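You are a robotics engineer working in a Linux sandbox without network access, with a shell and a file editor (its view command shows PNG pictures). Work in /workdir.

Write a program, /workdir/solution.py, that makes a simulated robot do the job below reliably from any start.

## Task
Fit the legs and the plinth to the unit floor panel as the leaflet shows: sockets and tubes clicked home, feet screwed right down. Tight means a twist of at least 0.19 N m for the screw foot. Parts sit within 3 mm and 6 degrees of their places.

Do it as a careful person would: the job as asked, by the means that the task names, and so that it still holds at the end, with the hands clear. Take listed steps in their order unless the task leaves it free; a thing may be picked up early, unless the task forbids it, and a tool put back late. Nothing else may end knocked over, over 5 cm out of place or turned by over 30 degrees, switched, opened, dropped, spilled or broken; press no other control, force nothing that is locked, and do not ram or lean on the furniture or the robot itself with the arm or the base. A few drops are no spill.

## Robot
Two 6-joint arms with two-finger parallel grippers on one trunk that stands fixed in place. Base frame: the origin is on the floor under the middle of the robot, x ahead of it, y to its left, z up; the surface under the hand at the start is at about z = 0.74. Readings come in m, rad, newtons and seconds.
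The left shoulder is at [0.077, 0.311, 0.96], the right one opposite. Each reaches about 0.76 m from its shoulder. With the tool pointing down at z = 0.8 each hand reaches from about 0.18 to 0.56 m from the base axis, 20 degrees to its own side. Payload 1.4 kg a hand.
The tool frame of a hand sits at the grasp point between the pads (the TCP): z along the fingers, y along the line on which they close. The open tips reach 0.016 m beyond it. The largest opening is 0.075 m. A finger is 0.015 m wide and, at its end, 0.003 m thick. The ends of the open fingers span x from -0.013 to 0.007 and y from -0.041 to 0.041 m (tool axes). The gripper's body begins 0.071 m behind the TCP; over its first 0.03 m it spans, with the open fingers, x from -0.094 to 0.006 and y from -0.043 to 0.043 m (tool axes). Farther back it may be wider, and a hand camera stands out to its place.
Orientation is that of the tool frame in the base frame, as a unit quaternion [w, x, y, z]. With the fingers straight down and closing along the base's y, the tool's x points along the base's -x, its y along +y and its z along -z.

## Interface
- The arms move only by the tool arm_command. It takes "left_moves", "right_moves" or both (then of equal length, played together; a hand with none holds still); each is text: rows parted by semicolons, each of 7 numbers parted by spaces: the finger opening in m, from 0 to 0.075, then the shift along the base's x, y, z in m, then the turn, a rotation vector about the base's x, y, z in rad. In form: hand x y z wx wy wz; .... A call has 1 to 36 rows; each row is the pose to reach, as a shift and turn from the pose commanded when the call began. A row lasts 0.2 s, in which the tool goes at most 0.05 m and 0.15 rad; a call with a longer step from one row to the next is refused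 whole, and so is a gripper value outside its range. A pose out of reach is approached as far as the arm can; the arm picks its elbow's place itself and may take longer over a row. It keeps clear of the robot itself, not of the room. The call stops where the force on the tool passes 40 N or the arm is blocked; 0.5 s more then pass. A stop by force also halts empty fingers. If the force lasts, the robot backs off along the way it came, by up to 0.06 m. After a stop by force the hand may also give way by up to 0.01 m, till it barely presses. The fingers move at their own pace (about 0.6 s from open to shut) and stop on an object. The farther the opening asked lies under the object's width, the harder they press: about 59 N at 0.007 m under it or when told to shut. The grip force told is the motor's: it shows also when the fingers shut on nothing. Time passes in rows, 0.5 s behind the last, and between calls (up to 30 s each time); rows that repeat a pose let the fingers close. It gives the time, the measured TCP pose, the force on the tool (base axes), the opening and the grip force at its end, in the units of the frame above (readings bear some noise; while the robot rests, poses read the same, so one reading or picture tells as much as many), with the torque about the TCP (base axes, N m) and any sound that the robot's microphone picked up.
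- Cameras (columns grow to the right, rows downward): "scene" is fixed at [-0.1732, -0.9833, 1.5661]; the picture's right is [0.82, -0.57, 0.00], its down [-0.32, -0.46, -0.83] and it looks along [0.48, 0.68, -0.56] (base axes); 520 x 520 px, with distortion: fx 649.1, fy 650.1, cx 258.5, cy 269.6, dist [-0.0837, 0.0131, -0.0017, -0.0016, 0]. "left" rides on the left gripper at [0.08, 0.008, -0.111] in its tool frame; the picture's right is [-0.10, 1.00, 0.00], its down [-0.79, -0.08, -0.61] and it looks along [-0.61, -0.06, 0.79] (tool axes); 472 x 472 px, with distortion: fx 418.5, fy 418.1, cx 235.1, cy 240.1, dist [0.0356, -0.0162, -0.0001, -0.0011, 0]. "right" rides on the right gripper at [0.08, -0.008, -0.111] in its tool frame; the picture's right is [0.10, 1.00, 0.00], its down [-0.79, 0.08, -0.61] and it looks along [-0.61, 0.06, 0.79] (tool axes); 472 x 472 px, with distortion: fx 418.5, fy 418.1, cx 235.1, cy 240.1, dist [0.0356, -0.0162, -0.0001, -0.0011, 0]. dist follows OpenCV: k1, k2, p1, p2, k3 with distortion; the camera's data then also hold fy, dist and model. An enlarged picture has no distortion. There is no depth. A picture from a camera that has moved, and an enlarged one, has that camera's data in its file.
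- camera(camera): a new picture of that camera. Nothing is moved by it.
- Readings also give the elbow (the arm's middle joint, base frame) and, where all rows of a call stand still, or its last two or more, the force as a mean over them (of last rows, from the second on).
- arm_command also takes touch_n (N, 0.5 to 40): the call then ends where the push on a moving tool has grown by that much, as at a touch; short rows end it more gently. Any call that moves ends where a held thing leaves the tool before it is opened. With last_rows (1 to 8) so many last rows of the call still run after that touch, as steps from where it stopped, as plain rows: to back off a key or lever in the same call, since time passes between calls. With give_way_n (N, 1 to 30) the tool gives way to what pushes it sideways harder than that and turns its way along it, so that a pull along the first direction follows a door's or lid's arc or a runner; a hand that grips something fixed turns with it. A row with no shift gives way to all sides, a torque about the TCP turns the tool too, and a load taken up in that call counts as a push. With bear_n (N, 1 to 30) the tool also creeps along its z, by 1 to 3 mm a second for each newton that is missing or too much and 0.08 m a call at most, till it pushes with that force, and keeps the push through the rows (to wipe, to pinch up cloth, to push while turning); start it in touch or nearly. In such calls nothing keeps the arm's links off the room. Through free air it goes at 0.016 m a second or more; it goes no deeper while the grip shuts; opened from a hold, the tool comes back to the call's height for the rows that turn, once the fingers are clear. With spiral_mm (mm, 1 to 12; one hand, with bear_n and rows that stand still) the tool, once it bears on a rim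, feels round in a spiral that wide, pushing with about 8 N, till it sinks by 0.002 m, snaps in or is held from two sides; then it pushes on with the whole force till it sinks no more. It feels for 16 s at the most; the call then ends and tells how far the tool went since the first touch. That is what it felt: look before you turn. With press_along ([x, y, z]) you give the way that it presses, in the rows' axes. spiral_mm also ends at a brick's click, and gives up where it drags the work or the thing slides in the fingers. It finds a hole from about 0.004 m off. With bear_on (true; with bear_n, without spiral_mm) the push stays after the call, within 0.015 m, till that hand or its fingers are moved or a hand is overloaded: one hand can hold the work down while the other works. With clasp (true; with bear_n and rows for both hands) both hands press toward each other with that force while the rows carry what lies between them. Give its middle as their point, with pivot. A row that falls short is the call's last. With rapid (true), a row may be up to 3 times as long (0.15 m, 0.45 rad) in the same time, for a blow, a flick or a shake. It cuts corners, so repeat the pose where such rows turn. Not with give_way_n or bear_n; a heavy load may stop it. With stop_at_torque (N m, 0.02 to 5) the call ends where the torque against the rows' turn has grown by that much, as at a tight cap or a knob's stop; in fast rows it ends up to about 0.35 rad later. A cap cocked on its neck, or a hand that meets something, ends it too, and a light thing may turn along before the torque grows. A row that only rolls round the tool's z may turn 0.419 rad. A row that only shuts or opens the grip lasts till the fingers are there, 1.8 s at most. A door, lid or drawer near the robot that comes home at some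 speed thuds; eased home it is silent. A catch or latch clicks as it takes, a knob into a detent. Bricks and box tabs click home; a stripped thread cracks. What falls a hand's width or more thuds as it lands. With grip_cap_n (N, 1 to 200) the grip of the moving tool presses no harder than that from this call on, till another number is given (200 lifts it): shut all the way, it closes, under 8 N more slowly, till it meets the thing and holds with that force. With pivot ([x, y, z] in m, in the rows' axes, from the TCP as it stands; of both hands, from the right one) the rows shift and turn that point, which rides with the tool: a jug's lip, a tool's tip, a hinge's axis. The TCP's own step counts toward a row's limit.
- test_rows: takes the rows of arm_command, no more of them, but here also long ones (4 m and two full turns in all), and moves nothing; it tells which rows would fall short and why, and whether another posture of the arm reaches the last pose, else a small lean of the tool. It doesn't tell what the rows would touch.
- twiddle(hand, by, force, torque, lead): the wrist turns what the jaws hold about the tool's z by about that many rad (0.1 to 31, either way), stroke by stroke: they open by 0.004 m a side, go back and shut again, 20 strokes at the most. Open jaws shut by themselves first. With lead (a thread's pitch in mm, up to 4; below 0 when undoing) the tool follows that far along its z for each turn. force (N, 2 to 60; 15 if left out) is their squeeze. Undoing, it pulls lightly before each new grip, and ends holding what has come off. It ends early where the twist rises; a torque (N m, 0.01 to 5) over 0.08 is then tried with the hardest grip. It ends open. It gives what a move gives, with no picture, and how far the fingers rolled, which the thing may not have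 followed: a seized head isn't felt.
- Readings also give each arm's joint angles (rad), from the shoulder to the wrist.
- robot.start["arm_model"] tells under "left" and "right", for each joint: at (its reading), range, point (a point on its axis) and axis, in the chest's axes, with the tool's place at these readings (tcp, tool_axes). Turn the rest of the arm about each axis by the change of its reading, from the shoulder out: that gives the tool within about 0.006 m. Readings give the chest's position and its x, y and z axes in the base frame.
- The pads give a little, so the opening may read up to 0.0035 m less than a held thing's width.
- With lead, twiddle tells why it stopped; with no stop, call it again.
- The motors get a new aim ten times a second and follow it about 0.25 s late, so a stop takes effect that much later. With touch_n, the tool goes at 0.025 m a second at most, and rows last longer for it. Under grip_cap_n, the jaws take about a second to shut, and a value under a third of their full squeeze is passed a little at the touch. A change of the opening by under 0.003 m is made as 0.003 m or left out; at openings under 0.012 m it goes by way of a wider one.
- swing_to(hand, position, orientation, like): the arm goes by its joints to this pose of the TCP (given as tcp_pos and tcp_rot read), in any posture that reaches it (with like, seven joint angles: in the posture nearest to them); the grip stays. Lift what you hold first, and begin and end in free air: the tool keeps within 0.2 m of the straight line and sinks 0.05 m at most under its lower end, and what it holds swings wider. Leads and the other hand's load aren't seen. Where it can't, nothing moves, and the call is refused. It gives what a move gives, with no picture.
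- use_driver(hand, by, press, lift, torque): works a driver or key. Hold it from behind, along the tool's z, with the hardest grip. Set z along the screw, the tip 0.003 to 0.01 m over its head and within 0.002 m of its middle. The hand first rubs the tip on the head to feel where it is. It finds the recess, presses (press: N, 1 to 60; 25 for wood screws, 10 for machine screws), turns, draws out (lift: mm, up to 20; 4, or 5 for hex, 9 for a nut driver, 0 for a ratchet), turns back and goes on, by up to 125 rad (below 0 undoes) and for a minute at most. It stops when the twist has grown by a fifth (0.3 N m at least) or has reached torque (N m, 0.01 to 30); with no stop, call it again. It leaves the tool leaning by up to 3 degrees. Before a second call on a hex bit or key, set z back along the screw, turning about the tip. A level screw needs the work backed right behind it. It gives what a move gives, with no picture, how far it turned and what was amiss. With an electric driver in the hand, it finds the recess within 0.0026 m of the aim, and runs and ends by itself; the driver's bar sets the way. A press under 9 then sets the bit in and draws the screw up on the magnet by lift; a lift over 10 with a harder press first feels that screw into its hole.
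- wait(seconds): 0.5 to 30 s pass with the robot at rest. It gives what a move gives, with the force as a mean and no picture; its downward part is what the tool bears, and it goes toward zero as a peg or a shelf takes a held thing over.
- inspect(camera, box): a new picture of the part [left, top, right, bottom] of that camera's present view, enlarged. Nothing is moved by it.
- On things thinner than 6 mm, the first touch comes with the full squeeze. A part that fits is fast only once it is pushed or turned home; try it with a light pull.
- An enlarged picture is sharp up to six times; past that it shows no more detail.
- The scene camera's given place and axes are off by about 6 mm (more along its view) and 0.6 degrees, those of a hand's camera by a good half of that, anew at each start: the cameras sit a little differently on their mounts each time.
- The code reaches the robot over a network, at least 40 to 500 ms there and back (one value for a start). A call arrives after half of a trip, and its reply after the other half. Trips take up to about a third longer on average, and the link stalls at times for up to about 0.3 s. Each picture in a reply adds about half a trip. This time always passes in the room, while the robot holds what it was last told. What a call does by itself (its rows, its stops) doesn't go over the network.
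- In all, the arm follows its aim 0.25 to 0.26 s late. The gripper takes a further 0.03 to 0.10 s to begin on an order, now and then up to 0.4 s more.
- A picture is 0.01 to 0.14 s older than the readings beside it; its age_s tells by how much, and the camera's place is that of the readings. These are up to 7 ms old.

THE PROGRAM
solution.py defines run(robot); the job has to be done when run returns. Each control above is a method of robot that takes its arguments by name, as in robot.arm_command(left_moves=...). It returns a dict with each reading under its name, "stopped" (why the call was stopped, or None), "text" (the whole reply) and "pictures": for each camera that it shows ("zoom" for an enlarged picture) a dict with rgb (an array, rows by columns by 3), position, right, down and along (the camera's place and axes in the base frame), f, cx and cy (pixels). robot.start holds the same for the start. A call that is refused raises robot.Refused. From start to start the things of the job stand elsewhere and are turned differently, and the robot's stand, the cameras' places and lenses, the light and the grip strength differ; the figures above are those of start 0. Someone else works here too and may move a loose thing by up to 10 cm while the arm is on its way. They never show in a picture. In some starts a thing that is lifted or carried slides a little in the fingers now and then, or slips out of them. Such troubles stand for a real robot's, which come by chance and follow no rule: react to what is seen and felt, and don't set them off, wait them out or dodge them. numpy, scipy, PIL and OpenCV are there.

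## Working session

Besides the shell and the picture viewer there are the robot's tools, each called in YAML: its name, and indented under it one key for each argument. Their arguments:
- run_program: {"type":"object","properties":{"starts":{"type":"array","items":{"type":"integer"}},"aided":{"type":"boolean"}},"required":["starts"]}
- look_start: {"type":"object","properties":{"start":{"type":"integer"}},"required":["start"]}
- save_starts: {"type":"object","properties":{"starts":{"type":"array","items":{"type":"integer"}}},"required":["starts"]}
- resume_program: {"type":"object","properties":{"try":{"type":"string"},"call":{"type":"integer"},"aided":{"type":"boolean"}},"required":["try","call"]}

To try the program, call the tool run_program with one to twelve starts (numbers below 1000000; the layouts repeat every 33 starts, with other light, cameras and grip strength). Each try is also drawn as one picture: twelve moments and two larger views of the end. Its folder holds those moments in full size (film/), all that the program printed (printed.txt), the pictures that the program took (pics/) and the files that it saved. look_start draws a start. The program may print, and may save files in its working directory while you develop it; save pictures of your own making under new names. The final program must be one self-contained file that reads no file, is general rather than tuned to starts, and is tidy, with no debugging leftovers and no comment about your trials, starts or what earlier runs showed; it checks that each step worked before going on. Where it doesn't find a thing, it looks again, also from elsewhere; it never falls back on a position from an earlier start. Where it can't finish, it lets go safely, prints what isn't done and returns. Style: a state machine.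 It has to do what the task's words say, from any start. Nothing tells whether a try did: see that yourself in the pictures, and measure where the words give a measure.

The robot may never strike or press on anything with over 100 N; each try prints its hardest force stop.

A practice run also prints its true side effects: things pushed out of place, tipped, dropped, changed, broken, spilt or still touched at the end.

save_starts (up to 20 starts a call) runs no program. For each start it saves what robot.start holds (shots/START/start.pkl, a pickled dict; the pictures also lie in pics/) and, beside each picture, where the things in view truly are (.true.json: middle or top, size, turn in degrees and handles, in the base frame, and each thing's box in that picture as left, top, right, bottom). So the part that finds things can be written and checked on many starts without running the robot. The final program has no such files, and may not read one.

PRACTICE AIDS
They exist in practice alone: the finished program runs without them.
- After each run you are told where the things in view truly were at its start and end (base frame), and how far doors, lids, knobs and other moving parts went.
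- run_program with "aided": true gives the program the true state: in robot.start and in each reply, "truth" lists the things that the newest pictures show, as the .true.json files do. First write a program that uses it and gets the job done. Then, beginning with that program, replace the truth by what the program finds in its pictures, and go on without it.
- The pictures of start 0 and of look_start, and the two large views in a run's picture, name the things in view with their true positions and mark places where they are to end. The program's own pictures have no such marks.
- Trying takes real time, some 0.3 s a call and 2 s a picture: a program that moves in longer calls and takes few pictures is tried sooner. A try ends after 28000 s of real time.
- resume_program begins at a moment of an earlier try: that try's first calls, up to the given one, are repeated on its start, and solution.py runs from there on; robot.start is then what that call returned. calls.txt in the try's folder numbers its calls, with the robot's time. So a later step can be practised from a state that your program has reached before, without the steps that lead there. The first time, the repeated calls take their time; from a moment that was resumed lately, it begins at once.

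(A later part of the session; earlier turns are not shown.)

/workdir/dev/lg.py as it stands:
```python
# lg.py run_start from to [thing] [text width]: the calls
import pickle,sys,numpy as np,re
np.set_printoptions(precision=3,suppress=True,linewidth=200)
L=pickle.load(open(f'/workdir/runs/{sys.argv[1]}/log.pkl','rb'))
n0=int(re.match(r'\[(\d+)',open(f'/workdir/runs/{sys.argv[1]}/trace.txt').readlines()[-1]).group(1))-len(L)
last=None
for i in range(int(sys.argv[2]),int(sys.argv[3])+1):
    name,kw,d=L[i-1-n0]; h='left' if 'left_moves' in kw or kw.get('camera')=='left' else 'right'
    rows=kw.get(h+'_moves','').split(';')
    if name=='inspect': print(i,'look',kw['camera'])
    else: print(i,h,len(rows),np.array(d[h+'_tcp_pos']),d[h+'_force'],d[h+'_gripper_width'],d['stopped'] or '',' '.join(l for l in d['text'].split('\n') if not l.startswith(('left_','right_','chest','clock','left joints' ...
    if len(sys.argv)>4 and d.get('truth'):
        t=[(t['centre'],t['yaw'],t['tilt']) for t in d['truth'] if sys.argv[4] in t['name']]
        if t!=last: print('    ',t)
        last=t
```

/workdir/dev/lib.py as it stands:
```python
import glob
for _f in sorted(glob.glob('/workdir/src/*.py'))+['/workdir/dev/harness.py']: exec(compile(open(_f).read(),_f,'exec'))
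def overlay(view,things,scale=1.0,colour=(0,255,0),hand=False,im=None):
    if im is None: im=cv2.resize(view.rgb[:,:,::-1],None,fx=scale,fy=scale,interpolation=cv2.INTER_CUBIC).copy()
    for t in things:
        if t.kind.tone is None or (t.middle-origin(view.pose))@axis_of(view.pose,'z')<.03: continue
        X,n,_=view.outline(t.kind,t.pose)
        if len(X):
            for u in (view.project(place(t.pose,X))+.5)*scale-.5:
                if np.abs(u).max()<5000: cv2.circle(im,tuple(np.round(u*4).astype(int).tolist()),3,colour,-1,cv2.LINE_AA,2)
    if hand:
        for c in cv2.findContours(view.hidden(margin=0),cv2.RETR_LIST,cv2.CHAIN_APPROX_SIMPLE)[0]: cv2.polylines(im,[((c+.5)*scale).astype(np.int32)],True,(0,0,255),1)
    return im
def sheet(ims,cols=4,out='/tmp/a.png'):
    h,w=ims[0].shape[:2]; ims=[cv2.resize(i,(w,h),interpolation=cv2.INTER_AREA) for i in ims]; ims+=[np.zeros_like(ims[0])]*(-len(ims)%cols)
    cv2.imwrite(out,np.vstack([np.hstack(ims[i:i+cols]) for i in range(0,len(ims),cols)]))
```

```bash
cd /workdir && cat src/72_fitting.py src/75_screwing.py; sed -n 345,357p runs/035_start27/trace.txt | cut -c1-190
```

```text
# ---------------------------------------------------------------- seating a part

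CUP = Kind("socket in the panel", "black", SOCKET.pieces[1:])
POST = Kind("socket with its tube", "black", CUP.pieces + [Drum(16, 20, 104.8)])


class Search:
    """Where to try for a hole, given the places at which a pin did not go in."""

    def __init__(self, spread, capture=0.0016):
        self.places = np.stack(np.meshgrid(*[np.arange(-26, 27) * 0.0005] * 2, indexing="ij"), -1)
        self.spared = np.ones(self.places.shape[:2])
        self.spread, self.capture = spread, capture

    def best(self, expected=(0, 0), doubt=0.0):
        off = self.places - expected
        odds = self.spared * (np.exp(-0.5 * np.sum(off * (off @ np.linalg.inv(doubt + np.eye(2) * self.spread ** 2)), -1)) + 0.01)
        return self.places.reshape(-1, 2)[np.argmax(cv2.GaussianBlur(odds, (0, 0), 2))]

    def missed(self, at):
        self.spared *= 1 - 0.8 * np.exp(-(norm(self.places - at) / self.capture) ** 4)


class Fitting:
    """Brings a hand's load into its seat, while the other hand's camera watches from the side.

    mouth: where the holding arm's readings have the load's tip as it enters the seat. doubt: the covariance of that.
    """

    def __init__(self, rig, arm, hole, tool):
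        self.rig, self.arm, self.hole, self.part, self.watcher = rig, arm, hole, arm.load, None
        self.kind, self.depth = arm.load.kind, SEATS[arm.load.kind][1]
        self.end = shift(z=self.kind.corners[:, 2].min())
        self.turn = inverse(rig.seat(self.kind, hole)) @ tool @ self.part.pose
        self.mouth, self.doubt = self.modelled_mouth(), np.diag([0.005, 0.005, 0.002]) ** 2

    def modelled_mouth(self):
        return origin(self.rig.seat(self.kind, self.hole) @ self.end) + self.depth * UP

    @property
    def tip(self):
        return origin(self.arm.tool @ self.part.pose @ self.end)

    @property
    def sunk(self):
        return self.mouth[2] - self.tip[2]

    def tool_at(self, height, spot=None):
        """The tool pose with the load upright and its tip so high over the mouth, or over another spot."""
        pose = self.rig.seat(self.kind, self.hole) @ self.turn
        pose[:3, 3] = np.append(self.mouth[:2] if spot is None else spot, self.mouth[2] + height)
        return pose @ inverse(self.part.pose @ self.end)

    def believe(self, mouth, doubt):
        """Weighs a new measure of the mouth against the ones before; one that is far off counts less."""
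        news = mouth - self.mouth
        doubt = doubt * max(1.0, news @ np.linalg.solve(self.doubt + doubt, news) / 8)
        gain = self.doubt @ np.linalg.inv(self.doubt + doubt)
        self.mouth, self.doubt = self.mouth + gain @ news, self.doubt - gain @ self.doubt + np.eye(3) * 0.0003 ** 2

    def sight(self, views):
        """Measures the way from the load's tip to the mouth in views from one place. Returns whether the seat showed.

        The watcher's views also tell where the panel lies and how the load leans.
        """
        rig, arm, tip, aside = self.rig, self.arm, self.tip, views[0].arm is self.watcher
        load, leeway = Thing(self.kind, arm.tool @ self.part.pose), [0.003, 0.003, 0.002, 0.002, 0.002, 0.008]
        around = [hand_as_thing(arm)] * aside + [thing for thing in rig.things if thing.kind.tone in ("black", "grey")
                                                 and (thing.kind is CLIP or thing not in rig.fitted(hole=self.hole))]
        if aside:
            panel = best_fit(views[:1], PANEL, rig.panel.pose, leeway, around + rig.fitted() + [load], self.modelled_mouth())
            say("  panel", (between(rig.panel.pose, panel.pose) * 1e3).round(1), panel.matched, round(panel.share, 2))  # dev
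            if panel.share > 0.5 and panel.matched > 70:
                rig.place_panel(panel.pose)
        base, mouth = rig.panel, self.modelled_mouth()
        if self.kind is not SOCKET:
            base = Thing(CUP if self.kind is TUBE else POST, rig.seat(SOCKET, self.hole))
        seat = best_fit(views, base.kind, base.pose, leeway, around + [load], mouth)
        held = best_fit(views, self.kind, load.pose, [0.003] * 3 + [0.015] * 3, around + [base] * (base is not rig.panel), tip)
        seen_tip, seen_mouth = origin(held.pose @ self.end), place(seat.pose @ inverse(base.pose), mouth[None])[0]
        before = self.mouth  # dev
        shows = seat.share > 0.4 and seat.matched > 11
        if shows and held.share > 0.3:
            ray = unit(tip - origin(views[0].pose))
            self.believe(tip + seen_mouth - seen_tip,
                         seat.doubt + held.doubt + np.eye(3) * 0.0004 ** 2 + np.outer(ray, ray) * 0.005 ** 2)
            if aside:
                self.part.pose = inverse(arm.tool) @ moved(held.pose, tip - seen_tip)
        say("  sight", "side" if aside else "own ", "seat", seat.matched, round(seat.share, 2), "held", held.matched, round(held.share, 2), (between(load.pose, held.pose)[3:] / DEG).round(1), "meas", ((tip + seen_mouth - seen_tip - before) * 1e3).round(1), "upd", ((self.mouth - before) * 1e3).round(1), "sd", (np.sqrt(np.diag(self.doubt)) * 1e3).round(1))  # dev
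        for view in views: keep(("side" if aside else "own") + str(views.index(view)), view, [Thing(base.kind, seat.pose), Thing(self.kind, held.pose)])  # dev
        return shows

    def watch(self):
        return bool(self.watcher) and self.sight([self.rig.look(self.watcher), self.rig.look(self.watcher, self.tip)])

    def post_watcher(self):
        """Takes the other hand to where it sees tip and mouth across the holder's line of sight, and is not in the way."""
        rig, arm, watcher = self.rig, self.arm, self.rig.other(self.arm)
        watcher.opening = OPEN
        tools = np.array([arm.tool, self.tool_at(-self.depth), way_out(self.tool_at(HOVER), 0)[1]])
        things = rig.things + [arm_as_thing(arm, joints) for joints in arm.solve(tools)[0]]
        postures = viewpoints(watcher, self.mouth, (0.22, 0.48), things, 5000, (0.0, -0.22), 0.012)
        cameras = watcher.forward(postures) @ watcher.mount
        sights = self.mouth - origin(cameras)
        merits = (norm(np.cross(unit(sights), unit(self.mouth - origin(arm.tool @ arm.mount)))) - 1.5 * norm(sights)
                  - 4 * (unit(sights)[:, 2] + 0.6) ** 2)
        rings = place(YAWS[::4], np.array([(0.016, 0, 0), (0.028, 0, 0.012), (0.02, 0, -0.015)])).reshape(-1, 3)
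        points = np.vstack([self.mouth + rings, self.tip + rings, place(rig.panel.pose, 1.4 * HOLES)])
        solid = [hand_as_thing(arm)] + [thing for thing in rig.things if thing.kind in (TUBE, FOOT, PLINTH)
                                        and thing not in rig.fitted(hole=self.hole)]
        best = sorted(np.argsort(-merits)[:60], key=lambda k: -merits[k]
                      - 2 * rig.latest[watcher.name].would_show(cameras[k], points, solid).mean())
        for joints in postures[best[:3]]:
            if rig.can_travel(watcher, joints):
                rig.travel(watcher, joints, alone=False)
                self.watcher = watcher
                return

    def aloft(self):
        """Joint angles that hold the load over its seat, so that both can be seen."""
        joints, room = self.arm.solve(np.array([self.tool_at(height) for height in (0.022, 0.017, 0.012)]))
        return joints[np.argmax(np.minimum(room, 0.02))]

    def feel_in(self):
        """Looks, dabs the load on the rim and slides it there toward the hole, over and over, until it sinks in."""
        rig, arm, start, search = self.rig, self.arm, self.mouth[:2], Search(0.0013)
        rig.travel(arm, self.aloft())
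        self.post_watcher()
        for _ in range(8):
            own = sight_load(rig, arm)
            if not any([self.watch(), self.sight([own])]):
                raise Setback("the panel is not where it was")
            aim = start + search.best(self.mouth[:2] - start, self.doubt[:2, :2])
            rig.slide(arm, self.tool_at(HOVER, aim), step=0.006)
            say("  hover", ((self.tip[:2] - aim) * 1e3).round(1), arm.lag.round(1))  # dev
            arm.push = np.zeros(6)
            for slid in range(3):
                rig.slide(arm, self.tool_at(-0.008 - 0.001 * slid, aim), step=0.004)
                if 0.002 < self.sunk < 0.006:
                    self.watch()
                say("  peck" if not slid else "  slide", "aim", ((aim - self.mouth[:2]) * 1e3).round(1), "at", ((self.tip - self.mouth)[:2] * 1e3).round(1), "sunk", round(self.sunk * 1e3, 1), arm.force)  # dev
                if self.sunk > 0.0045:
                    return
                if self.sunk < 0.0018:
                    self.believe(self.tip, np.diag([1.0, 1.0, 0.001]) ** 2)
                    search.missed(self.tip[:2] - start)
                wish = start + search.best(self.mouth[:2] - start, self.doubt[:2, :2])
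                aim = aim + wish - self.tip[:2] + 0.0015 * unit(wish - self.tip[:2])
            rig.slide(arm, self.tool_at(HOVER, self.tip[:2]), step=0.005, hold=0)
            arm.push = None
            rig.slide(arm, arm.forward(self.aloft()))
        raise Setback(f"the {self.kind.name} did not go in")

    def press(self, tool, force):
        """Pushes the load straight down."""
        arm = self.arm
        arm.push = np.r_[-force * UP, np.cross(origin(tool @ self.part.pose) - origin(tool), -force * UP)]
        self.rig.move({arm: arm.solve(tool)[0]})
        say("  press", force, "sunk", round(self.sunk * 1e3, 1), "lean", round(lean_of(arm.tool @ arm.load.pose) / DEG, 1), arm.force)  # dev

    def send_home(self):
        """Lowers the load, presses it until it clicks if it is one that does, and lets go; a foot is left on its thread."""
        rig, arm, part, clicks, spot = self.rig, self.arm, self.part, self.rig.clicks, self.tip[:2]
        short = THREAD_LENGTH * (self.kind is FOOT)
        if self.kind in (CLIP, FOOT):
            rig.slide(arm, self.tool_at(short - self.depth - 0.004, spot), step=0.008)
            say("  lowered", round((self.sunk - self.depth + short) * 1e3, 1), arm.force)  # dev
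            seated = self.sunk > 0.93 * (self.depth - short) - 0.002
        else:
            tool = self.tool_at(-self.depth, spot)
            rig.slide(arm, tool, step=0.005)
            for force in (10, 16, 21, 25, 29, 33):
                if rig.clicks == clicks:
                    self.press(tool, force)
            self.press(tool, 0)
            seated = rig.clicks > clicks
        if not seated:
            rig.slide(arm, self.tool_at(HOVER, spot), step=0.008)
            raise Setback(f"the {self.kind.name} did not go home")
        seat = rig.seat(self.kind, self.hole)
        part.pose = moved(seat @ spin("z", heading(inverse(seat) @ arm.tool @ part.pose)), short * UP)
        part.seat, part.home = (self.kind, self.hole), self.kind is not FOOT
        rig.things.append(part)
        let_go(rig, arm, opening_for(arm.held_width), LIFT if self.kind is FOOT else self.depth + HOVER)
        verdict(rig, arm, part)  # dev
# ---------------------------------------------------------------- screwing a foot down

TIGHT = 0.19
WRIST_FRICTION = 0.17


def plan_strokes(rig, foot):
    """The arm, the grip and the number of steps of YAWS by which it can turn the foot clockwise from there."""
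    grips = GRIPS[FOOT][0]
    styles = np.flatnonzero(lean_of(grips[0] @ spin("x", np.pi)) < 46 * DEG)
    able = Station(rig.arms, foot, rig.obstacles(foot), "rest").taking[..., styles] < 2.0
    runs = np.cumprod([np.roll(able, k, 1) for k in range(20)], 0).sum(0) - 1
    merit = np.log(np.maximum(runs, 0.01)) - 2 * lean_of(grips[0, styles] @ spin("x", np.pi)) ** 2
    hand, turn, style = np.unravel_index(np.argmax(merit), merit.shape)
    if runs[hand, turn, style] < 1:
        raise Setback("the foot cannot be reached for turning")
    return rig.arms[hand], grips[turn, styles[style]], runs[hand, turn, style] * 10 * DEG


def swivel(rig, arm, foot, grip, start, end, pace, **options):
    """Takes the hand round the foot's axis. Returns the angle reached, and whether the twist stopped it."""
    angles = np.linspace(start, end, int(abs(end - start) / pace) + 2)[1:]
    reply = rig.move({arm: arm.solve(foot.pose @ spin("z", angles) @ grip)[0]}, **options)
    if "crack" in reply["text"]:
        print("a thread cracked")
    reached = end + wrapped(heading(inverse(foot.pose) @ arm.tool @ inverse(grip)) - end)
    return reached, bool(reply["stopped"])


def try_twist(rig, arm, foot, grip, start):
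    """Leans on the foot by small turns, for as long as it offers resistance. Returns the angle reached."""
    angle = start
    for ahead in np.arange(2, 20, 1.5):
        angle = swivel(rig, arm, foot, grip, angle, start - ahead * DEG, 2 * DEG)[0]
        foot.home = arm.torque[2] > WRIST_FRICTION + 1.5 * TIGHT
        say("  check", arm.torque, round(-angle / DEG, 1), foot.home)  # dev
        if foot.home or ahead > 3 and arm.torque[2] < WRIST_FRICTION + 0.02:
            break
    return angle


def turn_on(rig, arm, foot, grip, stroke):
    """One stroke with the foot held, slow toward the end of the thread. Returns the angle reached."""
    free, angle = 2 * np.pi * (THREAD_LENGTH / THREAD_PITCH - 0.12) - foot.turned, 0.0
    while angle > 10 * DEG - stroke and not foot.home:
        fast = free + angle > 10 * DEG
        end, pace, limit = (min(stroke, free), 7 * DEG, 0.5) if fast else (min(stroke, 12 * DEG - angle), 2.5 * DEG, 0.25)
        before, (angle, stopped) = angle, swivel(rig, arm, foot, grip, angle, -end, pace, stop_at_torque=limit)
        say("  stroke", round(-angle / DEG), "of", round(foot.turned / DEG), stopped, arm.torque, ((origin(arm.tool @ inverse(grip)) - origin(foot.pose)) * 1e3).round(1))  # dev
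        if stopped or arm.torque[2] > WRIST_FRICTION + 0.05:
            angle = try_twist(rig, arm, foot, grip, angle)
        if angle > before - DEG:
            break
    return angle


def screw_down(rig, foot):
    """Turns the foot stroke by stroke until it resists with more than the twist asked for. Returns the arm used."""
    arm, grip, stroke = plan_strokes(rig, foot)
    say("  strokes", arm.name, round(stroke / DEG), "tilt", round(lean_of(grip @ spin("x", np.pi)) / DEG))  # dev
    arm.opening = OPEN
    rig.travel(arm, arm.solve(way_out(foot.pose @ grip, LIFT)[1])[0])
    view, tube = rig.look(arm), rig.fitted(TUBE, foot.seat[1])[0]
    fit = best_fit([view], FOOT, foot.pose, [0.003, 0.003, 0.0007, 0.002, 0.002, 0],
                   [thing for thing in rig.obstacles(foot, tube) if thing.kind.tone == "black"])
    say("  foot", (between(foot.pose, fit.pose) * 1e3).round(1), fit.matched, round(fit.share, 2))  # dev
    keep("foot", view, [Thing(FOOT, fit.pose)])  # dev
    if fit.share > 0.45:
        rig.place_panel(moved(rig.panel.pose, origin(fit.pose) - origin(foot.pose)))
    reach_for(rig, arm, foot.pose @ grip)
    while not foot.home:
        rig.settle(arm, foot.pose @ grip, 0.0025)
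        arm.push = np.zeros(6)
        rig.set_jaws({arm: 0.0})
        if arm.width < 0.02:
            rig.things.remove(foot)
            let_go(rig, arm, OPEN, LIFT)
            raise Setback("the foot is not in its tube", tube.middle)
        if abs(arm.width - 0.0535) > 0.004 or foot.turned > 4 * np.pi * THREAD_LENGTH / THREAD_PITCH:
            let_go(rig, arm, OPEN, LIFT)
            raise Setback("the foot does not screw down")
        arm.push = np.r_[-3 * UP, np.cross(origin(foot.pose) - origin(arm.tool), -3 * UP)]
        angle = turn_on(rig, arm, foot, grip, stroke - 6 * DEG)
        foot.turned -= angle
        left = max(THREAD_LENGTH - THREAD_PITCH * foot.turned / (2 * np.pi), 0) * (not foot.home)
        foot.pose[2, 3] = rig.seat(*foot.seat)[2, 3] + left
        rig.set_jaws({arm: OPEN})
        arm.push = None
        if not foot.home:
            swivel(rig, arm, foot, grip, angle, 0.0, 7 * DEG)
    rig.slide(arm, *way_out(arm.tool, LIFT))
    return arm
[731 1548s]   check [0.61 0.   0.3 ] 146.6000 False
[732 1549s]   check [0.43 0.06 0.3 ] 148.1000 False
[733 1551s]   check [0.37 0.12 0.39] 149.5000 False
[734 1552s]   check [ 0.53 -0.04  0.31] 150.9000 False
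[735 1554s]   check [ 0.6  -0.05  0.38] 152.3000 False
[736 1555s]   check [ 0.37 -0.04  0.37] 153.7000 False
[737 1557s]   check [ 0.53 -0.15  0.4 ] 155.2000 False
[738 1558s]   check [ 0.35 -0.13  0.4 ] 156.9000 False
[739 1560s]   stroke 163 of 920 False [ 0.21 -0.17  0.95] [-2.3  0.2 -2.1]
[740 1562s]   check [ 0.19 -0.03  0.41] 163.7000 False
[741 1563s]   check [-0.03 -0.02  0.58] 163.6000 True
[747 1577s]   find_panel 2 [ -0.8 -24.1   0.    0.    0.  -38.4] 0.4500
[748 1577s]   TRUE screw foot [ 0.  -0.5  0.2] yaw 130 tilt 0 panel [0.454, 0.061] -4.0000
```

```bash
cd /workdir && ls runs/035_start27 | grep -E "v_(07[4-9]|08[0-6])" | tr '\n' ' '; cat dev/see.py; python3 dev/lg.py 035_start27 740 794 "screw foot" 170 | grep -B1 "\[(" | cut -c1-170 | awk 'NR%3!=0' | tail -30
```

```text
v_0747_wide0.pkl v_0747_wide1.pkl v_0751_relocate.pkl v_0758_hand.pkl v_0761_hand.pkl v_0763_own0.pkl v_0763_side0.pkl v_0763_side1.pkl v_0767_side0.pkl v_0767_side1.pkl v_0772_hand.pkl v_0774_own0.pkl v_0774_side0.pkl v_0774_side1.pkl v_0784_foot.pkl v_0798_wide0.pkl v_0798_wide1.pkl v_0829_relocate.pkl v_0834_wide0.pkl v_0834_wide1.pkl v_0865_relocate.pkl # see.py cols size files... : crops of kept views around the first thing
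exec(open('/workdir/dev/lib.py').read())
cols=int(sys.argv[1]); size=float(sys.argv[2]); ims=[]
for f in sys.argv[3:]:
    v,things=undump(f); im=overlay(v,things,2,hand=True)
    if size:
        p=things[0].middle; c=v.project(p[None])[0]; h=size/2*v.focal/norm(p-origin(v.pose)); im=cv2.warpAffine(im,np.float32([[100/h,0,200-200*c[0]/h],[0,100/h,200-200*c[1]/h]]),(400,400))
    else: im=cv2.resize(im,(472,472),interpolation=cv2.INTER_AREA)
    cv2.putText(im,f.split('runs/')[-1][:-4],(2,14),0,.45,(0,0,255)); ims.append(im)
sheet(ims,cols)
740 right 4 [ 0.343 -0.01   0.888] [1.9, 4.3, -0.8] 0.0533  
     [([0.726, 0.294, 0.76], 51.0, 0), ([0.562, 0.1, 0.867], 110.0, 0), ([0.344, -0.007, 0.867], 126.0, 0), ([0.353, 0.115, 0.867], -106.0, 0)]
755 left 1 [0.715 0.293 0.773] [-4.8, 0.8, 2.5] 0.0535  
     [([0.726, 0.295, 0.76], 51.0, 0), ([0.562, 0.1, 0.867], 110.0, 0), ([0.344, -0.007, 0.867], 126.0, 0), ([0.353, 0.115, 0.867], -106.0, 0)]
     [([0.727, 0.294, 0.785], 51.0, 0), ([0.562, 0.1, 0.867], 110.0, 0), ([0.344, -0.007, 0.867], 126.0, 0), ([0.353, 0.115, 0.867], -106.0, 0)]
757 left 6 [0.699 0.292 0.837] [10.4, 0.1, -2.0] 0.0535  
--
759 left 18 [ 0.539 -0.042  0.922] [8.6, -6.2, 0.8] 0.0535  
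--
764 left 6 [ 0.55  -0.021  0.909] [8.5, -5.5, 0.0] 0.0535  
765 left 6 [ 0.551 -0.026  0.898] [2.5, -1.2, 3.2] 0.0535  
     [([0.562, -0.031, 0.883], 17.0, 3), ([0.562, 0.1, 0.867], 110.0, 0), ([0.344, -0.007, 0.867], 126.0, 0), ([0.353, 0.115, 0.867], -106.0, 0)]
768 left 7 [ 0.544 -0.025  0.899] [9.0, -4.4, 1.1] 0.0535  
     [([0.554, -0.03, 0.883], 17.0, 4), ([0.562, 0.1, 0.867], 110.0, 0), ([0.344, -0.007, 0.867], 126.0, 0), ([0.353, 0.115, 0.867], -106.0, 0)]
     [([0.545, -0.028, 0.884], 17.0, 3), ([0.562, 0.1, 0.867], 110.0, 0), ([0.344, -0.007, 0.867], 126.0, 0), ([0.353, 0.115, 0.867], -106.0, 0)]
770 left 2 [ 0.54  -0.021  0.911] [-7.4, 3.7, 0.8] 0.0535  
771 left 4 [ 0.547 -0.011  0.919] [-7.7, 4.4, -1.7] 0.0535  
     [([0.555, -0.02, 0.904], 17.0, 2), ([0.562, 0.1, 0.867], 110.0, 0), ([0.344, -0.007, 0.867], 126.0, 0), ([0.353, 0.115, 0.867], -106.0, 0)]
775 left 10 [ 0.53  -0.053  0.906] [-7.8, 5.8, -1.8] 0.0535  
     [([0.54, -0.059, 0.89], 17.0, 1), ([0.562, 0.1, 0.867], 110.0, 0), ([0.344, -0.007, 0.867], 126.0, 0), ([0.353, 0.115, 0.867], -106.0, 0)]
     [([0.54, -0.058, 0.875], 17.0, 2), ([0.562, 0.1, 0.867], 110.0, 0), ([0.344, -0.007, 0.867], 126.0, 0), ([0.353, 0.115, 0.867], -106.0, 0)]
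777 left 3 [ 0.532 -0.05   0.885] [-1.7, -0.3, 1.9] 0.0535  
778 left 1 [ 0.533 -0.05   0.885] [0.1, -0.2, 2.4] 0.0751  
     [([0.556, -0.088, 0.77], -12.0, 156), ([0.562, 0.1, 0.867], 110.0, 0), ([0.344, -0.007, 0.867], 126.0, 0), ([0.353, 0.115, 0.867], -106.0, 0)]
     [([0.564, -0.09, 0.76], -12.0, 180), ([0.562, 0.1, 0.867], 110.0, 0), ([0.344, -0.007, 0.867], 126.0, 0), ([0.353, 0.115, 0.867], -106.0, 0)]
```

```bash
cd /workdir && python3 dev/see.py 3 0 runs/035_start27/v_0747_wide0.pkl runs/035_start27/v_0747_wide1.pkl runs/035_start27/v_0829_relocate.pkl runs/035_start27/v_0865_relocate.pkl runs/035_start27/v_0798_wide0.pkl runs/035_start27/v_0798_wide1.pkl; grep -h find_panel runs/035_*/trace.txt | awk '{print $NF}' | sort -n | tr '\n' ' '; cat src/45_finding.py
```

```text
0.4500 0.5400 0.6600 0.6700 0.6700 0.6800 0.6900 0.7000 0.7000 0.7100 0.7100 0.7300 0.7300 0.7300 0.7400 0.7500 0.7500 0.7600 0.7600 0.7700 0.7700 0.7700 0.7800 0.7800 0.7800 0.7800 0.7800 0.7900 0.7900 0.8000 0.8000 0.8000 0.8000 0.8000 0.8000 0.8100 0.8200 0.8200 0.8200 0.8200 0.8200 0.8300 0.8300 0.8300 0.8300 0.8300 0.8400 0.8400 0.8400 0.8400 0.8400 0.8400 0.8500 0.8500 0.8600 0.8600 0.8600 0.8600 0.8600 0.8600 0.8700 0.8700 0.8700 0.8700 0.8700 0.8700 0.8700 0.8700 0.8700 0.8800 0.8800 0.8800 0.8800 0.8900 0.8900 0.8900 0.8900 0.8900 0.8900 0.8900 0.9000 0.9000 0.9000 0.9100 0.9100 0.9100 0.9100 0.9200 0.9200 0.9300 0.9300 0.9300 0.9400 0.9400 0.9500 0.9500 0.9500 0.9600 0.9600 0.9700 0.9800 # ---------------------------------------------------------------- finding the loose things

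SEARCHES = {"navy": (0.007, (0.06,), [PLINTH]), "black": (0.0025, (0.018, 0.07), [SOCKET, TUBE, FOOT]),
            "grey": (0.002, (0.011,), [CLIP])}
CLIP_HOLE = Kind("hole", None, [Drum(15, 14, 16)])


def find_boards(views, area, panel):
    """The wooden holders beside the panel, as boxes."""
    table = Map(0.004, TABLE + 0.02, *area)
    beside = PANEL.pieces[0].distance(place(inverse(panel), table.points)) > 0.008
    wood = cv2.morphologyEx((beside & (table.wood(views) > 0.2)).astype(np.uint8), cv2.MORPH_OPEN, np.ones((3, 3)))
    boards = []
    for contour in cv2.findContours(wood, cv2.RETR_EXTERNAL, cv2.CHAIN_APPROX_SIMPLE)[0]:
        (column, row), (wide, long), angle = cv2.minAreaRect(contour)
        x, y = 500 * table.cell * (np.array([long, wide]) + 1)
        pose = shift(table.xs[0] + row * table.cell, table.ys[0] + column * table.cell, TABLE + 0.022) @ spin("z", -angle * DEG)
        if x * y > 400 and max(x, y) < 120 and pose[0, 3] < panel[0, 3] + 0.28:
            if min(x, y) > 55:
                boards.append(Thing(HOLDER, Fit(views, HOLDER, pose, [0.005, 0.005, 0, 0, 0, 0.03], (10, 6, 4, 3)).pose))
            else:
                boards.append(Thing(Kind("stand", "wood", [Piece((-x, x), (-y, y), (-22, 11))]), pose))
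    return boards


def in_front(things, view, point):
    """The things, other than boards, that may hide the point in the view or be taken for what stands there."""
    eye = origin(view.pose)
    return [thing for thing in things if thing.kind.tone in ("black", "grey") or thing.kind is PLATFORM
            or thing.kind is PLINTH and norm(thing.middle - eye) < norm(point - eye) + 0.05]


def spots_of(tone, views, area, things):
    """Points at which most views show that tone, the clearest first."""
    cell, heights, _ = SEARCHES[tone]
    spots = []
    for height in heights:
        table, total, count = Map(1.6 * cell, TABLE + height, *area), 0.0, 1.0
        for view in views:
            rgb, seen = table.lay(view, in_front(things, view, origin(view.pose)))
            weight = seen * np.minimum(0.45 / norm(table.points - origin(view.pose)), 1.3) ** 3
            total, count = total + weight * view.evidence(rgb, tone), count + weight
        votes = (total / count).astype(np.float32)
        votes = cv2.GaussianBlur(np.maximum(votes, 0), (0, 0), 3.5 if tone == "grey" else 2)
        peaks = (votes == cv2.dilate(votes, np.ones((11, 11)))) & (votes > (0.08 if tone == "grey" else 0.3))
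        spots += list(zip(votes[peaks], table.points[peaks]))
    return [point for _, point in sorted(spots, key=lambda spot: -spot[0])]


def best_views(views, points, things, count=5):
    """The nearest views that show most of the points, from different sides."""
    solid, middle = [thing for thing in things if thing.kind is PLINTH], points.mean(0)
    shares = [view.would_show(view.pose, points, solid).mean() for view in views]
    chosen, rays = [], []
    for share, view in sorted(zip(shares, views), key=lambda pair: norm(middle - origin(pair[1].pose)) - 0.5 * pair[0]):
        ray = (middle - origin(view.pose)) / norm(middle - origin(view.pose))
        if len(chosen) < count and share > 0.4 and all(ray @ other < np.cos(8 * DEG) for other in rays):
            chosen, rays = chosen + [view], rays + [ray]
    return chosen


def floors_at(point, things):
    """The heights of what a thing near the point may lie on: the table, or the top of a board."""
    floors, inside = [], False
    for board in (thing for thing in things if thing.kind.tone == "wood"):
        beyond = np.max(np.abs(place(inverse(board.pose), point[None])[0, :2]) - board.kind.pieces[0].half[:2])
        floors, inside = floors + [board.pose[2, 3]] * int(beyond < 0.01), inside or beyond < -0.02
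    return floors + [TABLE] * (not inside)


def guesses(kind, point, floors):
    """The ways in which a thing of that kind may lie at the point, each as a list of its turns."""
    for floor, tilt in itertools.product(floors, kind.rests):
        turns = {PLINTH: range(-140, -39, 5), CLIP: range(0, 360, 15)}.get(kind, [0])
        if tilt % 180:
            turns = range(0, 180, 12) if kind is TUBE else range(0, 360, 20)
        yield [Thing(kind, kind.resting(*point[:2], floor, turn * DEG, tilt * DEG)) for turn in turns]
        if floor > TABLE and not tilt and kind in (SOCKET, FOOT):
            yield [Thing(kind, kind.resting(*point[:2], floor - 2 * kind.pieces[0].half[2]))]


def freedom(thing, far=0.01):
    """How far a thing that lies still may be off its pose, for a Fit."""
    turns = thing.kind.tone != "black" or 0.2 < lean_of(thing.pose) < np.pi - 0.2
    return [far, far, far / 5 * (thing.kind is not TUBE), 0.015, 0.015, 0.12 * turns]


def agreement(thing, views, things, unseen=0.0):
    """The share of a thing's outline that lies on edges in the views, each of which may be a little off.

    unseen: the share that is presumed where the views show next to nothing of it.
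    """
    fits = [Fit([view], thing.kind, thing.pose, [0.004, 0.004, 0.002] + [0.01] * 3, (14, 8, 4, 3),
                in_front(things, view, thing.middle)) for view in views]
    shown = sum(fit.shown for fit in fits)
    return (sum(fit.matched for fit in fits) + unseen * max(80 - shown, 0)) / max(shown, 80)


def identify(tone, point, views, things):
    """The thing of that tone at the point, and how well it agrees with the views."""
    cell, _, kinds = SEARCHES[tone]
    views = best_views(views, point + cell * np.array(list(itertools.product((-6, 6), (-14, 0, 14), (0,)))), things)
    patch, layers = Map(cell, point[2], point, (48 * cell,) * 2), []
    for view in views:
        rgb, seen = patch.lay(view, in_front(things, view, point))
        layers.append(np.pad(seen * view.evidence(rgb, tone), 14).astype(np.float32))
    leeway = np.ones((2 * round(0.005 / cell) + 1,) * 2)

    def matched(guess):
        scores = 0.0
        for view, layer in zip(views, layers):
            stencil = patch.shadow(view, [guess]).astype(np.float32)
            if guess.kind is CLIP:
                stencil *= 1 - patch.shadow(view, [Thing(CLIP_HOLE, guess.pose)])
            slant = (view.pose[2, 3] - point[2]) / norm(origin(view.pose) - point)
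            own = slant * cv2.matchTemplate(layer, stencil, cv2.TM_CCORR)
            scores = scores + 0.2 * own + 0.8 * cv2.dilate(own, leeway)
        by = (np.array(np.unravel_index(np.argmax(scores), scores.shape)) - 14) * cell
        return scores.max(), Thing(guess.kind, moved(guess.pose, (*by, 0)))

    ranked = []
    for kind in kinds * (len(views) > 1):
        for turns in guesses(kind, point, floors_at(point, things)):
            ranked += sorted(map(matched, turns), key=lambda entry: -entry[0])[:1 + (len(kinds) == 1)]
    ranked.sort(key=lambda entry: -entry[0])
    best = (0.0, None)
    for score, thing in ranked[:5]:
        if score > max(0.85 * ranked[0][0], 30):
            near = [other for other in things if other.kind.tone == "black" and norm(other.middle - point) < 0.2]
            reaches = (40, 30, 20, 14, 10, 6) if thing.kind is PLINTH else (10, 6)
            thing.pose = Fit(views, thing.kind, thing.pose, freedom(thing, 4 * cell), reaches, near).pose
            best = max(best, (agreement(thing, views, things) * score / ranked[0][0], thing), key=lambda b: b[0])
    return best


def overlaps(thing, things):
    points = place(thing.pose, np.array([piece.centre for piece in thing.kind.pieces]))
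    return any(piece.distance(place(inverse(other.pose), points)).min() < 0.006
               for other in things if other.kind.tone in ("black", "grey", "navy") for piece in other.kind.pieces)


def find_things(views, area, known, wanted, former, doubtful):
    """The things in an area (middle and half size) beside the known ones; wanted: at most so many of each kind.

    Of the former things, those that still show in their places are kept; one at the doubtful point must show clearly.
    """
    found = []

    def lacking(kind):
        return wanted[kind] > sum(thing.kind is kind for thing in found)

    def admit(quality, thing, least):
        if quality > least and lacking(thing.kind) and not overlaps(thing, known + found):
            found.append(thing)

    qualities = [agreement(thing, best_views(views, place(thing.pose, thing.kind.skin), known), known, 0.4)
                 * (0.6 if doubtful is not None and norm(thing.middle - doubtful) < 0.04 else 1) for thing in former]
    say("  former", [(thing.kind.name, round(q, 2)) for q, thing in zip(qualities, former)])  # dev
    for quality, thing in zip(qualities, former):
        admit(quality, thing, 0.55)
    for tone, (_, _, kinds) in SEARCHES.items():
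        for least in (0.75, 0.6, 0.3 if tone == "navy" else 0.42):
            for point in spots_of(tone, views, area, known + found)[:24] if any(map(lacking, kinds)) else ():
                if any(map(lacking, kinds)) and not overlaps(Thing(CLIP_HOLE, shift(*point - 0.015 * UP)), known + found):
                    admit(*identify(tone, point, views, known + found), least)
    for quality, thing in zip(qualities, former):
        admit(quality, thing, 0.22)
    return found


def tell_ends(tube, views, things):
    """Votes on which end of the tube is the open one, dark inside. Returns whether its pose had to be reversed."""
    inside = 0.004 * np.column_stack(grid(range(-2, 3), range(-2, 3), [0]))
    for view, (sign, length) in itertools.product(views, ((1, 0.1), (-1, 0.0))):
        end = origin(tube.pose @ shift(z=length))
        ray = origin(view.pose) - end
        facing = sign * ray @ axis_of(tube.pose, "z") / norm(ray)
        if facing > 0.3 and view.would_show(view.pose, end[None], things)[0]:
            fit = Fit([view], TUBE, tube.pose, [0.004, 0.004, 0.002, 0.02, 0.02, 0.02], (14, 8, 4, 2))
            light = view.tones(view.sample(view.project(place(fit.pose @ shift(z=length), inside))[None]))[0]
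            darkness = np.clip((0.13 - np.percentile(light, 30)) / 0.04, -0.5, 1)
            tube.vote += sign * darkness * facing / norm(ray) * (fit.share > 0.5)
    say("  ends", tube.middle.round(2), round(tube.vote, 1))  # dev
    reversed_ = tube.vote < 0
    if reversed_:
        tube.pose, tube.vote = tube.pose @ shift(z=0.1) @ spin("x", np.pi), -tube.vote
    return reversed_
```

View /tmp/a.png

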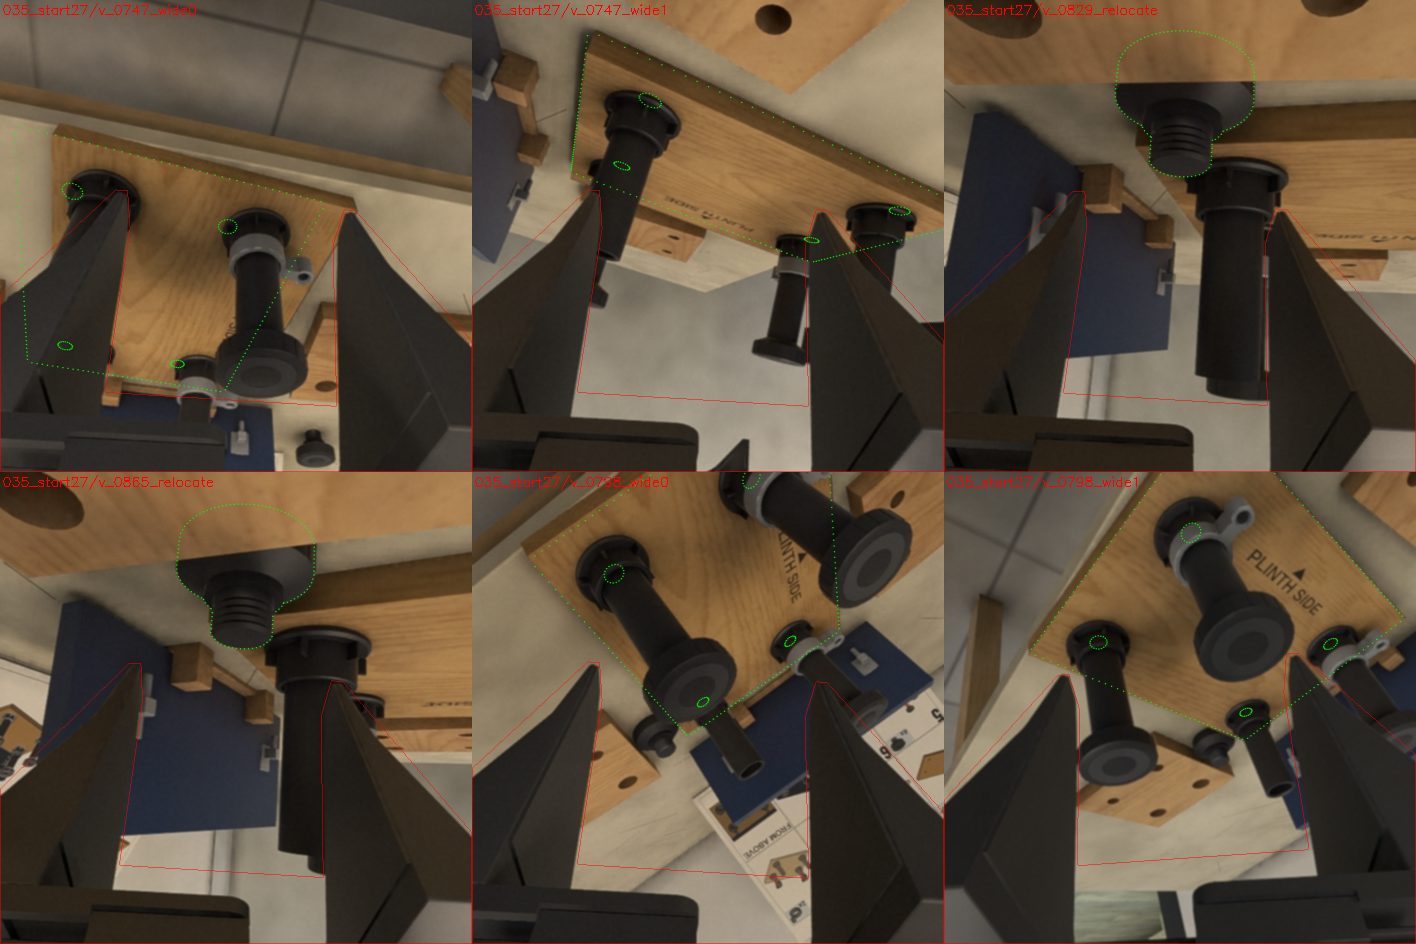

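```bash
cd /workdir && cat src/50_planner.py src/10_geometry.py; cat dev/ff.py
```

```text
# ---------------------------------------------------------------- keeping clear

def hand_balls():
    """Balls that cover the shut fingers, the gripper and its camera: centres, radii, and the side each opens to."""
    back, across = grid([0, 0.08, 0.17, 0.28, 0.42, 0.58, 0.76, 0.93], [0, 0.5, 1])
    radius = 0.0018 + 0.007 * back
    finger = np.c_[0.006 - radius - across * (0.018 + 0.054 * back - 2 * radius), radius, 0.0142 - 0.085 * back, radius]
    finger = np.vstack([finger, finger[back > 0.4] + np.outer(back[back > 0.4], (0, 0.01, 0, 0))])
    x, y = grid([-0.08, -0.056, -0.032, -0.008], [-0.031, 0, 0.031])
    rest = np.vstack([np.c_[x, y, np.full(12, -0.086), np.full(12, 0.022)], (-0.044, 0, -0.125, 0.04),
                      (-0.044, 0, -0.165, 0.04), (0.092, 0.008, -0.126, 0.022), (0.092, -0.008, -0.126, 0.022),
                      (0.055, 0, -0.132, 0.012), (0.02, 0, -0.138, 0.012)])
    balls = np.vstack([finger, finger * (1, -1, 1, 1), rest])
    return balls[:, :3], balls[:, 3], np.repeat([1, -1, 0], [len(finger), len(finger), len(rest)])


BALLS, RADII, JAW_SIDES = hand_balls()


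def arm_balls(links):
    """Centres of balls along the wrist and forearm."""
    elbow, joint, wrist = (origin(links[k]) for k in (2, 3, 4))
    motor = wrist + 0.06 * axis_of(links[3], "z")
    return np.stack([motor, joint, (2 * joint + elbow) / 3, (joint + 2 * elbow) / 3, elbow], -2)


def room_around(points, radii, things, floor=TABLE):
    """The least distance of each set of balls from the floor and the things; 0.05 at most."""
    least = np.minimum((points[..., 2] - radii).min(-1) - floor, 0.05)
    for thing in things:
        near = norm(points - thing.middle) - radii < thing.kind.radius + least[..., None]
        if near.any():
            local = place(inverse(thing.pose), points[near])
            gaps = np.full(near.shape, np.inf)
            gaps[near] = np.min([piece.distance(local) for piece in thing.kind.pieces], 0)
            least = np.minimum(least, (gaps - radii).min(-1))
    return least


def balls_of(arm, joints, opening=None, load=None):
    """Centres and radii of balls that cover the arm and its load (a thing in the tool's frame)."""
    links = arm.links(joints)
    opening = np.asarray(arm.span if opening is None else opening)
    points = [place(links[-1], BALLS + opening[..., None, None] * np.outer(JAW_SIDES, (0, 0.5, 0))), arm_balls(links)]
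    if load:
        points.append(place(links[-1] @ load.pose, load.kind.skin))
    points = np.concatenate(points, -2)
    return points, np.pad(np.append(RADII, [0.05] * 5), (0, points.shape[-2] - len(RADII) - 5))


def clearance(arm, joints, things, opening=None, load=None):
    return room_around(*balls_of(arm, joints, opening, load), things)


def arm_as_thing(arm, joints=None):
    """The arm and its load, with room to spare."""
    links = arm.links(arm.joints if joints is None else joints)
    hand = [(-0.02, 0, -0.04), (-0.04, 0, -0.13), (0.07, 0, -0.12)] + ([arm.load.middle] if arm.load else [])
    centres = np.vstack([place(links[-1], np.array(hand)), arm_balls(links)]) * 1000
    radii = [65] * 3 + [45] * (len(hand) - 3) + [65] * 5
    return Thing(Kind("arm", None, [Drum(r, z - r, z + r, x, y) for (x, y, z), r in zip(centres, radii)]), shift())


def hand_as_thing(arm):
    """The hand as another camera sees it."""
    gap = 500 * arm.span
    fingers = [Piece((-11 - 55 * back, 7), (side * gap, side * (gap + 4 + 24 * back)), (16 - 87 * back, 34 - 87 * back))
               for back in (0.2, 0.4, 0.6, 0.8, 1.0) for side in (1, -1)]
    body = [Piece((-94, 8), (-48, 48), (-104, -69)), Drum(42, -220, -100, x=-44), Piece((0, 114), (-28, 28), (-148, -104))]
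    return Thing(Kind("hand", None, fingers + body), arm.tool)


def joint_line(arm, corners, step=0.04):
    """Joint angles along straight pieces between the corners, without the first."""
    path = []
    for start, end in zip(corners[:-1], corners[1:]):
        tools = arm.forward(np.linspace(start, end, 6))
        steps = between(tools[:-1], tools[1:])
        count = int(5 * max(norm(steps[:, :3]).max(), 0.33 * norm(steps[:, 3:]).max()) / step) + 1
        path.append(np.linspace(start, end, count + 1)[1:])
    return np.vstack(path)


def route(arm, goal, things, margin=0.018):
    """A path of joint angles to the goal that keeps clear of the things, or None."""
    start = arm.joints
    ends = clearance(arm, np.array([start, goal]), things, load=arm.load)
    places = origin(arm.forward(np.array([start, goal])))

    def is_clear(corners):
        path = joint_line(arm, corners, 0.012)
        away = norm(origin(arm.forward(path))[:, None] - places)
        needed = np.minimum(margin, (ends - 0.002 + 0.15 * away).min(1))
        return np.all(clearance(arm, path, things, load=arm.load) > needed)

    def raised(joints, by):
        """The hand that much higher, drawn in and tilted as far as it takes."""
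        tool, outward = arm.forward(joints), spin("z", joints[0])
        for inward, tilt in sorted(itertools.product((0, 0.03, 0.07, 0.14), np.arange(0, 0.9, 0.15)),
                                   key=lambda pair: pair[0] + pair[1] / 4):
            twist = np.r_[by * UP - inward * axis_of(outward, "x"), -tilt * axis_of(outward, "y")]
            found, room = arm.solve(twisted(tool, twist, origin(tool)))
            if room > 0.02:
                return found
        return joints

    if is_clear([start, goal]):
        return joint_line(arm, [start, goal])
    rises = (0, 0.04, 0.08, 0.13, 0.19, 0.26)
    tops = [[raised(end, by) if by else end for by in rises] for end in (start, goal)]
    for i, j in sorted(itertools.product(range(len(rises)), repeat=2), key=sum)[1:]:
        if is_clear([start, tops[0][i], tops[1][j], goal]):
            return joint_line(arm, [start, tops[0][i], tops[1][j], goal])
    for _ in range(60):
        i, j = CHANCE.integers(0, 4, 2)
        via = np.clip((tops[0][4] + tops[1][4]) / 2 + CHANCE.normal(0, 0.35, 6), LOWEST + 0.15, HIGHEST - 0.15)
        if is_clear([start, tops[0][i], via, tops[1][j], goal]):
            return joint_line(arm, [start, tops[0][i], via, tops[1][j], goal])
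    return None


def viewpoints(arm, points, distances, things, count=1500, pixel=(0.0, -0.15), margin=0.03):
    """Free postures, drawn by lot, whose hand camera looks at one of the points."""
    aims = np.atleast_2d(points)[CHANCE.integers(0, len(np.atleast_2d(points)), count)]
    bearing = np.arctan2(aims[:, 1] - arm.base[1], aims[:, 0] - arm.base[0])
    tools = (pointing(bearing + CHANCE.uniform(-0.9, 0.9, count), CHANCE.uniform(-0.5, 0.7, count))
             @ spin("z", CHANCE.uniform(-1.3, 1.3, count)))
    cameras = tools @ arm.mount
    sights = cameras[:, :3, :3] @ np.append(pixel, 1)
    tools = moved(tools, aims - sights * CHANCE.uniform(*distances, (count, 1)) - origin(cameras))
    joints, room = arm.solve(tools)
    apart = np.minimum(*(norm((origin(poses) - arm.base)[:, :2]) for poses in (tools, tools @ arm.mount)))
    joints = joints[(room > 0.08) & (apart > 0.13)]
    return joints[clearance(arm, joints, things, load=arm.load) > margin]
# ---------------------------------------------------------------- poses (4 x 4, singly or stacked)

def shift(x=0.0, y=0.0, z=0.0):
    pose = np.tile(np.eye(4), np.broadcast(x, y, z).shape + (1, 1))
    pose[..., 0, 3], pose[..., 1, 3], pose[..., 2, 3] = x, y, z
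    return pose


def spin(axis, angle):
    i, j = {"x": (1, 2), "y": (2, 0), "z": (0, 1)}[axis]
    pose = np.tile(np.eye(4), np.shape(angle) + (1, 1))
    pose[..., i, i] = pose[..., j, j] = np.cos(angle)
    pose[..., j, i] = np.sin(angle)
    pose[..., i, j] = -np.sin(angle)
    return pose


def inverse(pose):
    return np.linalg.inv(pose)


def place(pose, points):
    return points @ np.swapaxes(pose[..., :3, :3], -1, -2) + pose[..., None, :3, 3]


def origin(pose):
    return pose[..., :3, 3]


def axis_of(pose, axis):
    return pose[..., :3, "xyz".index(axis)]


def heading(pose):
    return np.arctan2(pose[..., 1, 0], pose[..., 0, 0])


def lean_of(pose):
    return np.arccos(np.clip(pose[..., 2, 2], -1, 1))


def moved(pose, by):
    pose = pose.copy()
    pose[..., :3, 3] += by
    return pose


def twisted(pose, twist, pivot):
    """The pose turned about the pivot by twist[3:] and shifted by twist[:3]."""
    turn = Rotation.from_rotvec(twist[3:]).as_matrix()
    change = shift(*(pivot + twist[:3] - turn @ pivot))
    change[:3, :3] = turn
    return change @ pose


def between(start, end):
    """Shift and rotation vector that lead from one pose to another."""
    turn = end[..., :3, :3] @ np.swapaxes(start[..., :3, :3], -1, -2)
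    return np.concatenate([origin(end) - origin(start), Rotation.from_matrix(turn).as_rotvec()], -1)


def blend(start, end, shares):
    """Poses at these shares of the straight way from start to end."""
    twist = between(start, end)
    return np.array([twisted(start, twist * share, origin(start)) for share in shares])


def glide(start, end, step=0.01):
    """Poses in steps along that way, without the start."""
    twist = between(start, end)
    count = int(max(norm(twist[:3]), 0.25 * norm(twist[3:])) / step) + 1
    return blend(start, end, np.arange(1, count + 1) / count)


def norm(vectors):
    return np.linalg.norm(vectors, axis=-1)


def unit(vectors):
    return vectors / (norm(vectors)[..., None] + 1e-12)


def wrapped(angle):
    return (angle + np.pi) % (2 * np.pi) - np.pi


def grid(*values):
    return [v.ravel() for v in np.meshgrid(*values, indexing="ij")]


def pointing(yaw, tilt):
    """Tool axes with the fingers down, tilted away from the hand camera, then turned by yaw."""
    return spin("z", yaw) @ spin("y", np.pi - np.asarray(tilt))
exec(open('/workdir/dev/lib.py').read()); exec(open('/workdir/dev/layouts.py').read())
for s in map(int,sys.argv[1:]):
    rig=fake_rig(s); panel=rig.things[2].pose
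    rig.things=[t for t in rig.things if t.kind not in (SOCKET,TUBE,CLIP)]+[Thing(k,panel@shift(*h)@shift(z=SEATS[k][0])) for k in (SOCKET,TUBE) for h in HOLES]
    for f in [t for t in rig.things if t.kind is FOOT]:
        r=min(norm(f.middle[:2]-a.base[:2]) for a in rig.arms)
        if r<.64: continue
        st=Station(rig.arms,f,[t for t in rig.things if t is not f and (t.kind is not FOOT)],"source")
        if st.taking.min()==np.inf: print("cramped"); st=Station(rig.arms,f,[t for t in rig.things if t.kind is not FOOT],"cramped source")
        h,tu,sty=np.unravel_index(np.argmin(st.taking),st.taking.shape); tool=f.pose@GRIPS[FOOT][0][tu,sty]; a=rig.arms[h]
        print(s,round(r,3),round(lean_of(f.pose)/DEG),'cost',st.taking.min().round(1),'drawback',GRIPS[FOOT][3][sty],'tilt',round(lean_of(tool@spin('x',np.pi))/DEG),'room',a.solve(tool)[1].round(3),'gap',clearance(a,a.solve(tool)[0],rig.things,.075).round(4),'n',np.isfinite(st.taking).sum())
```

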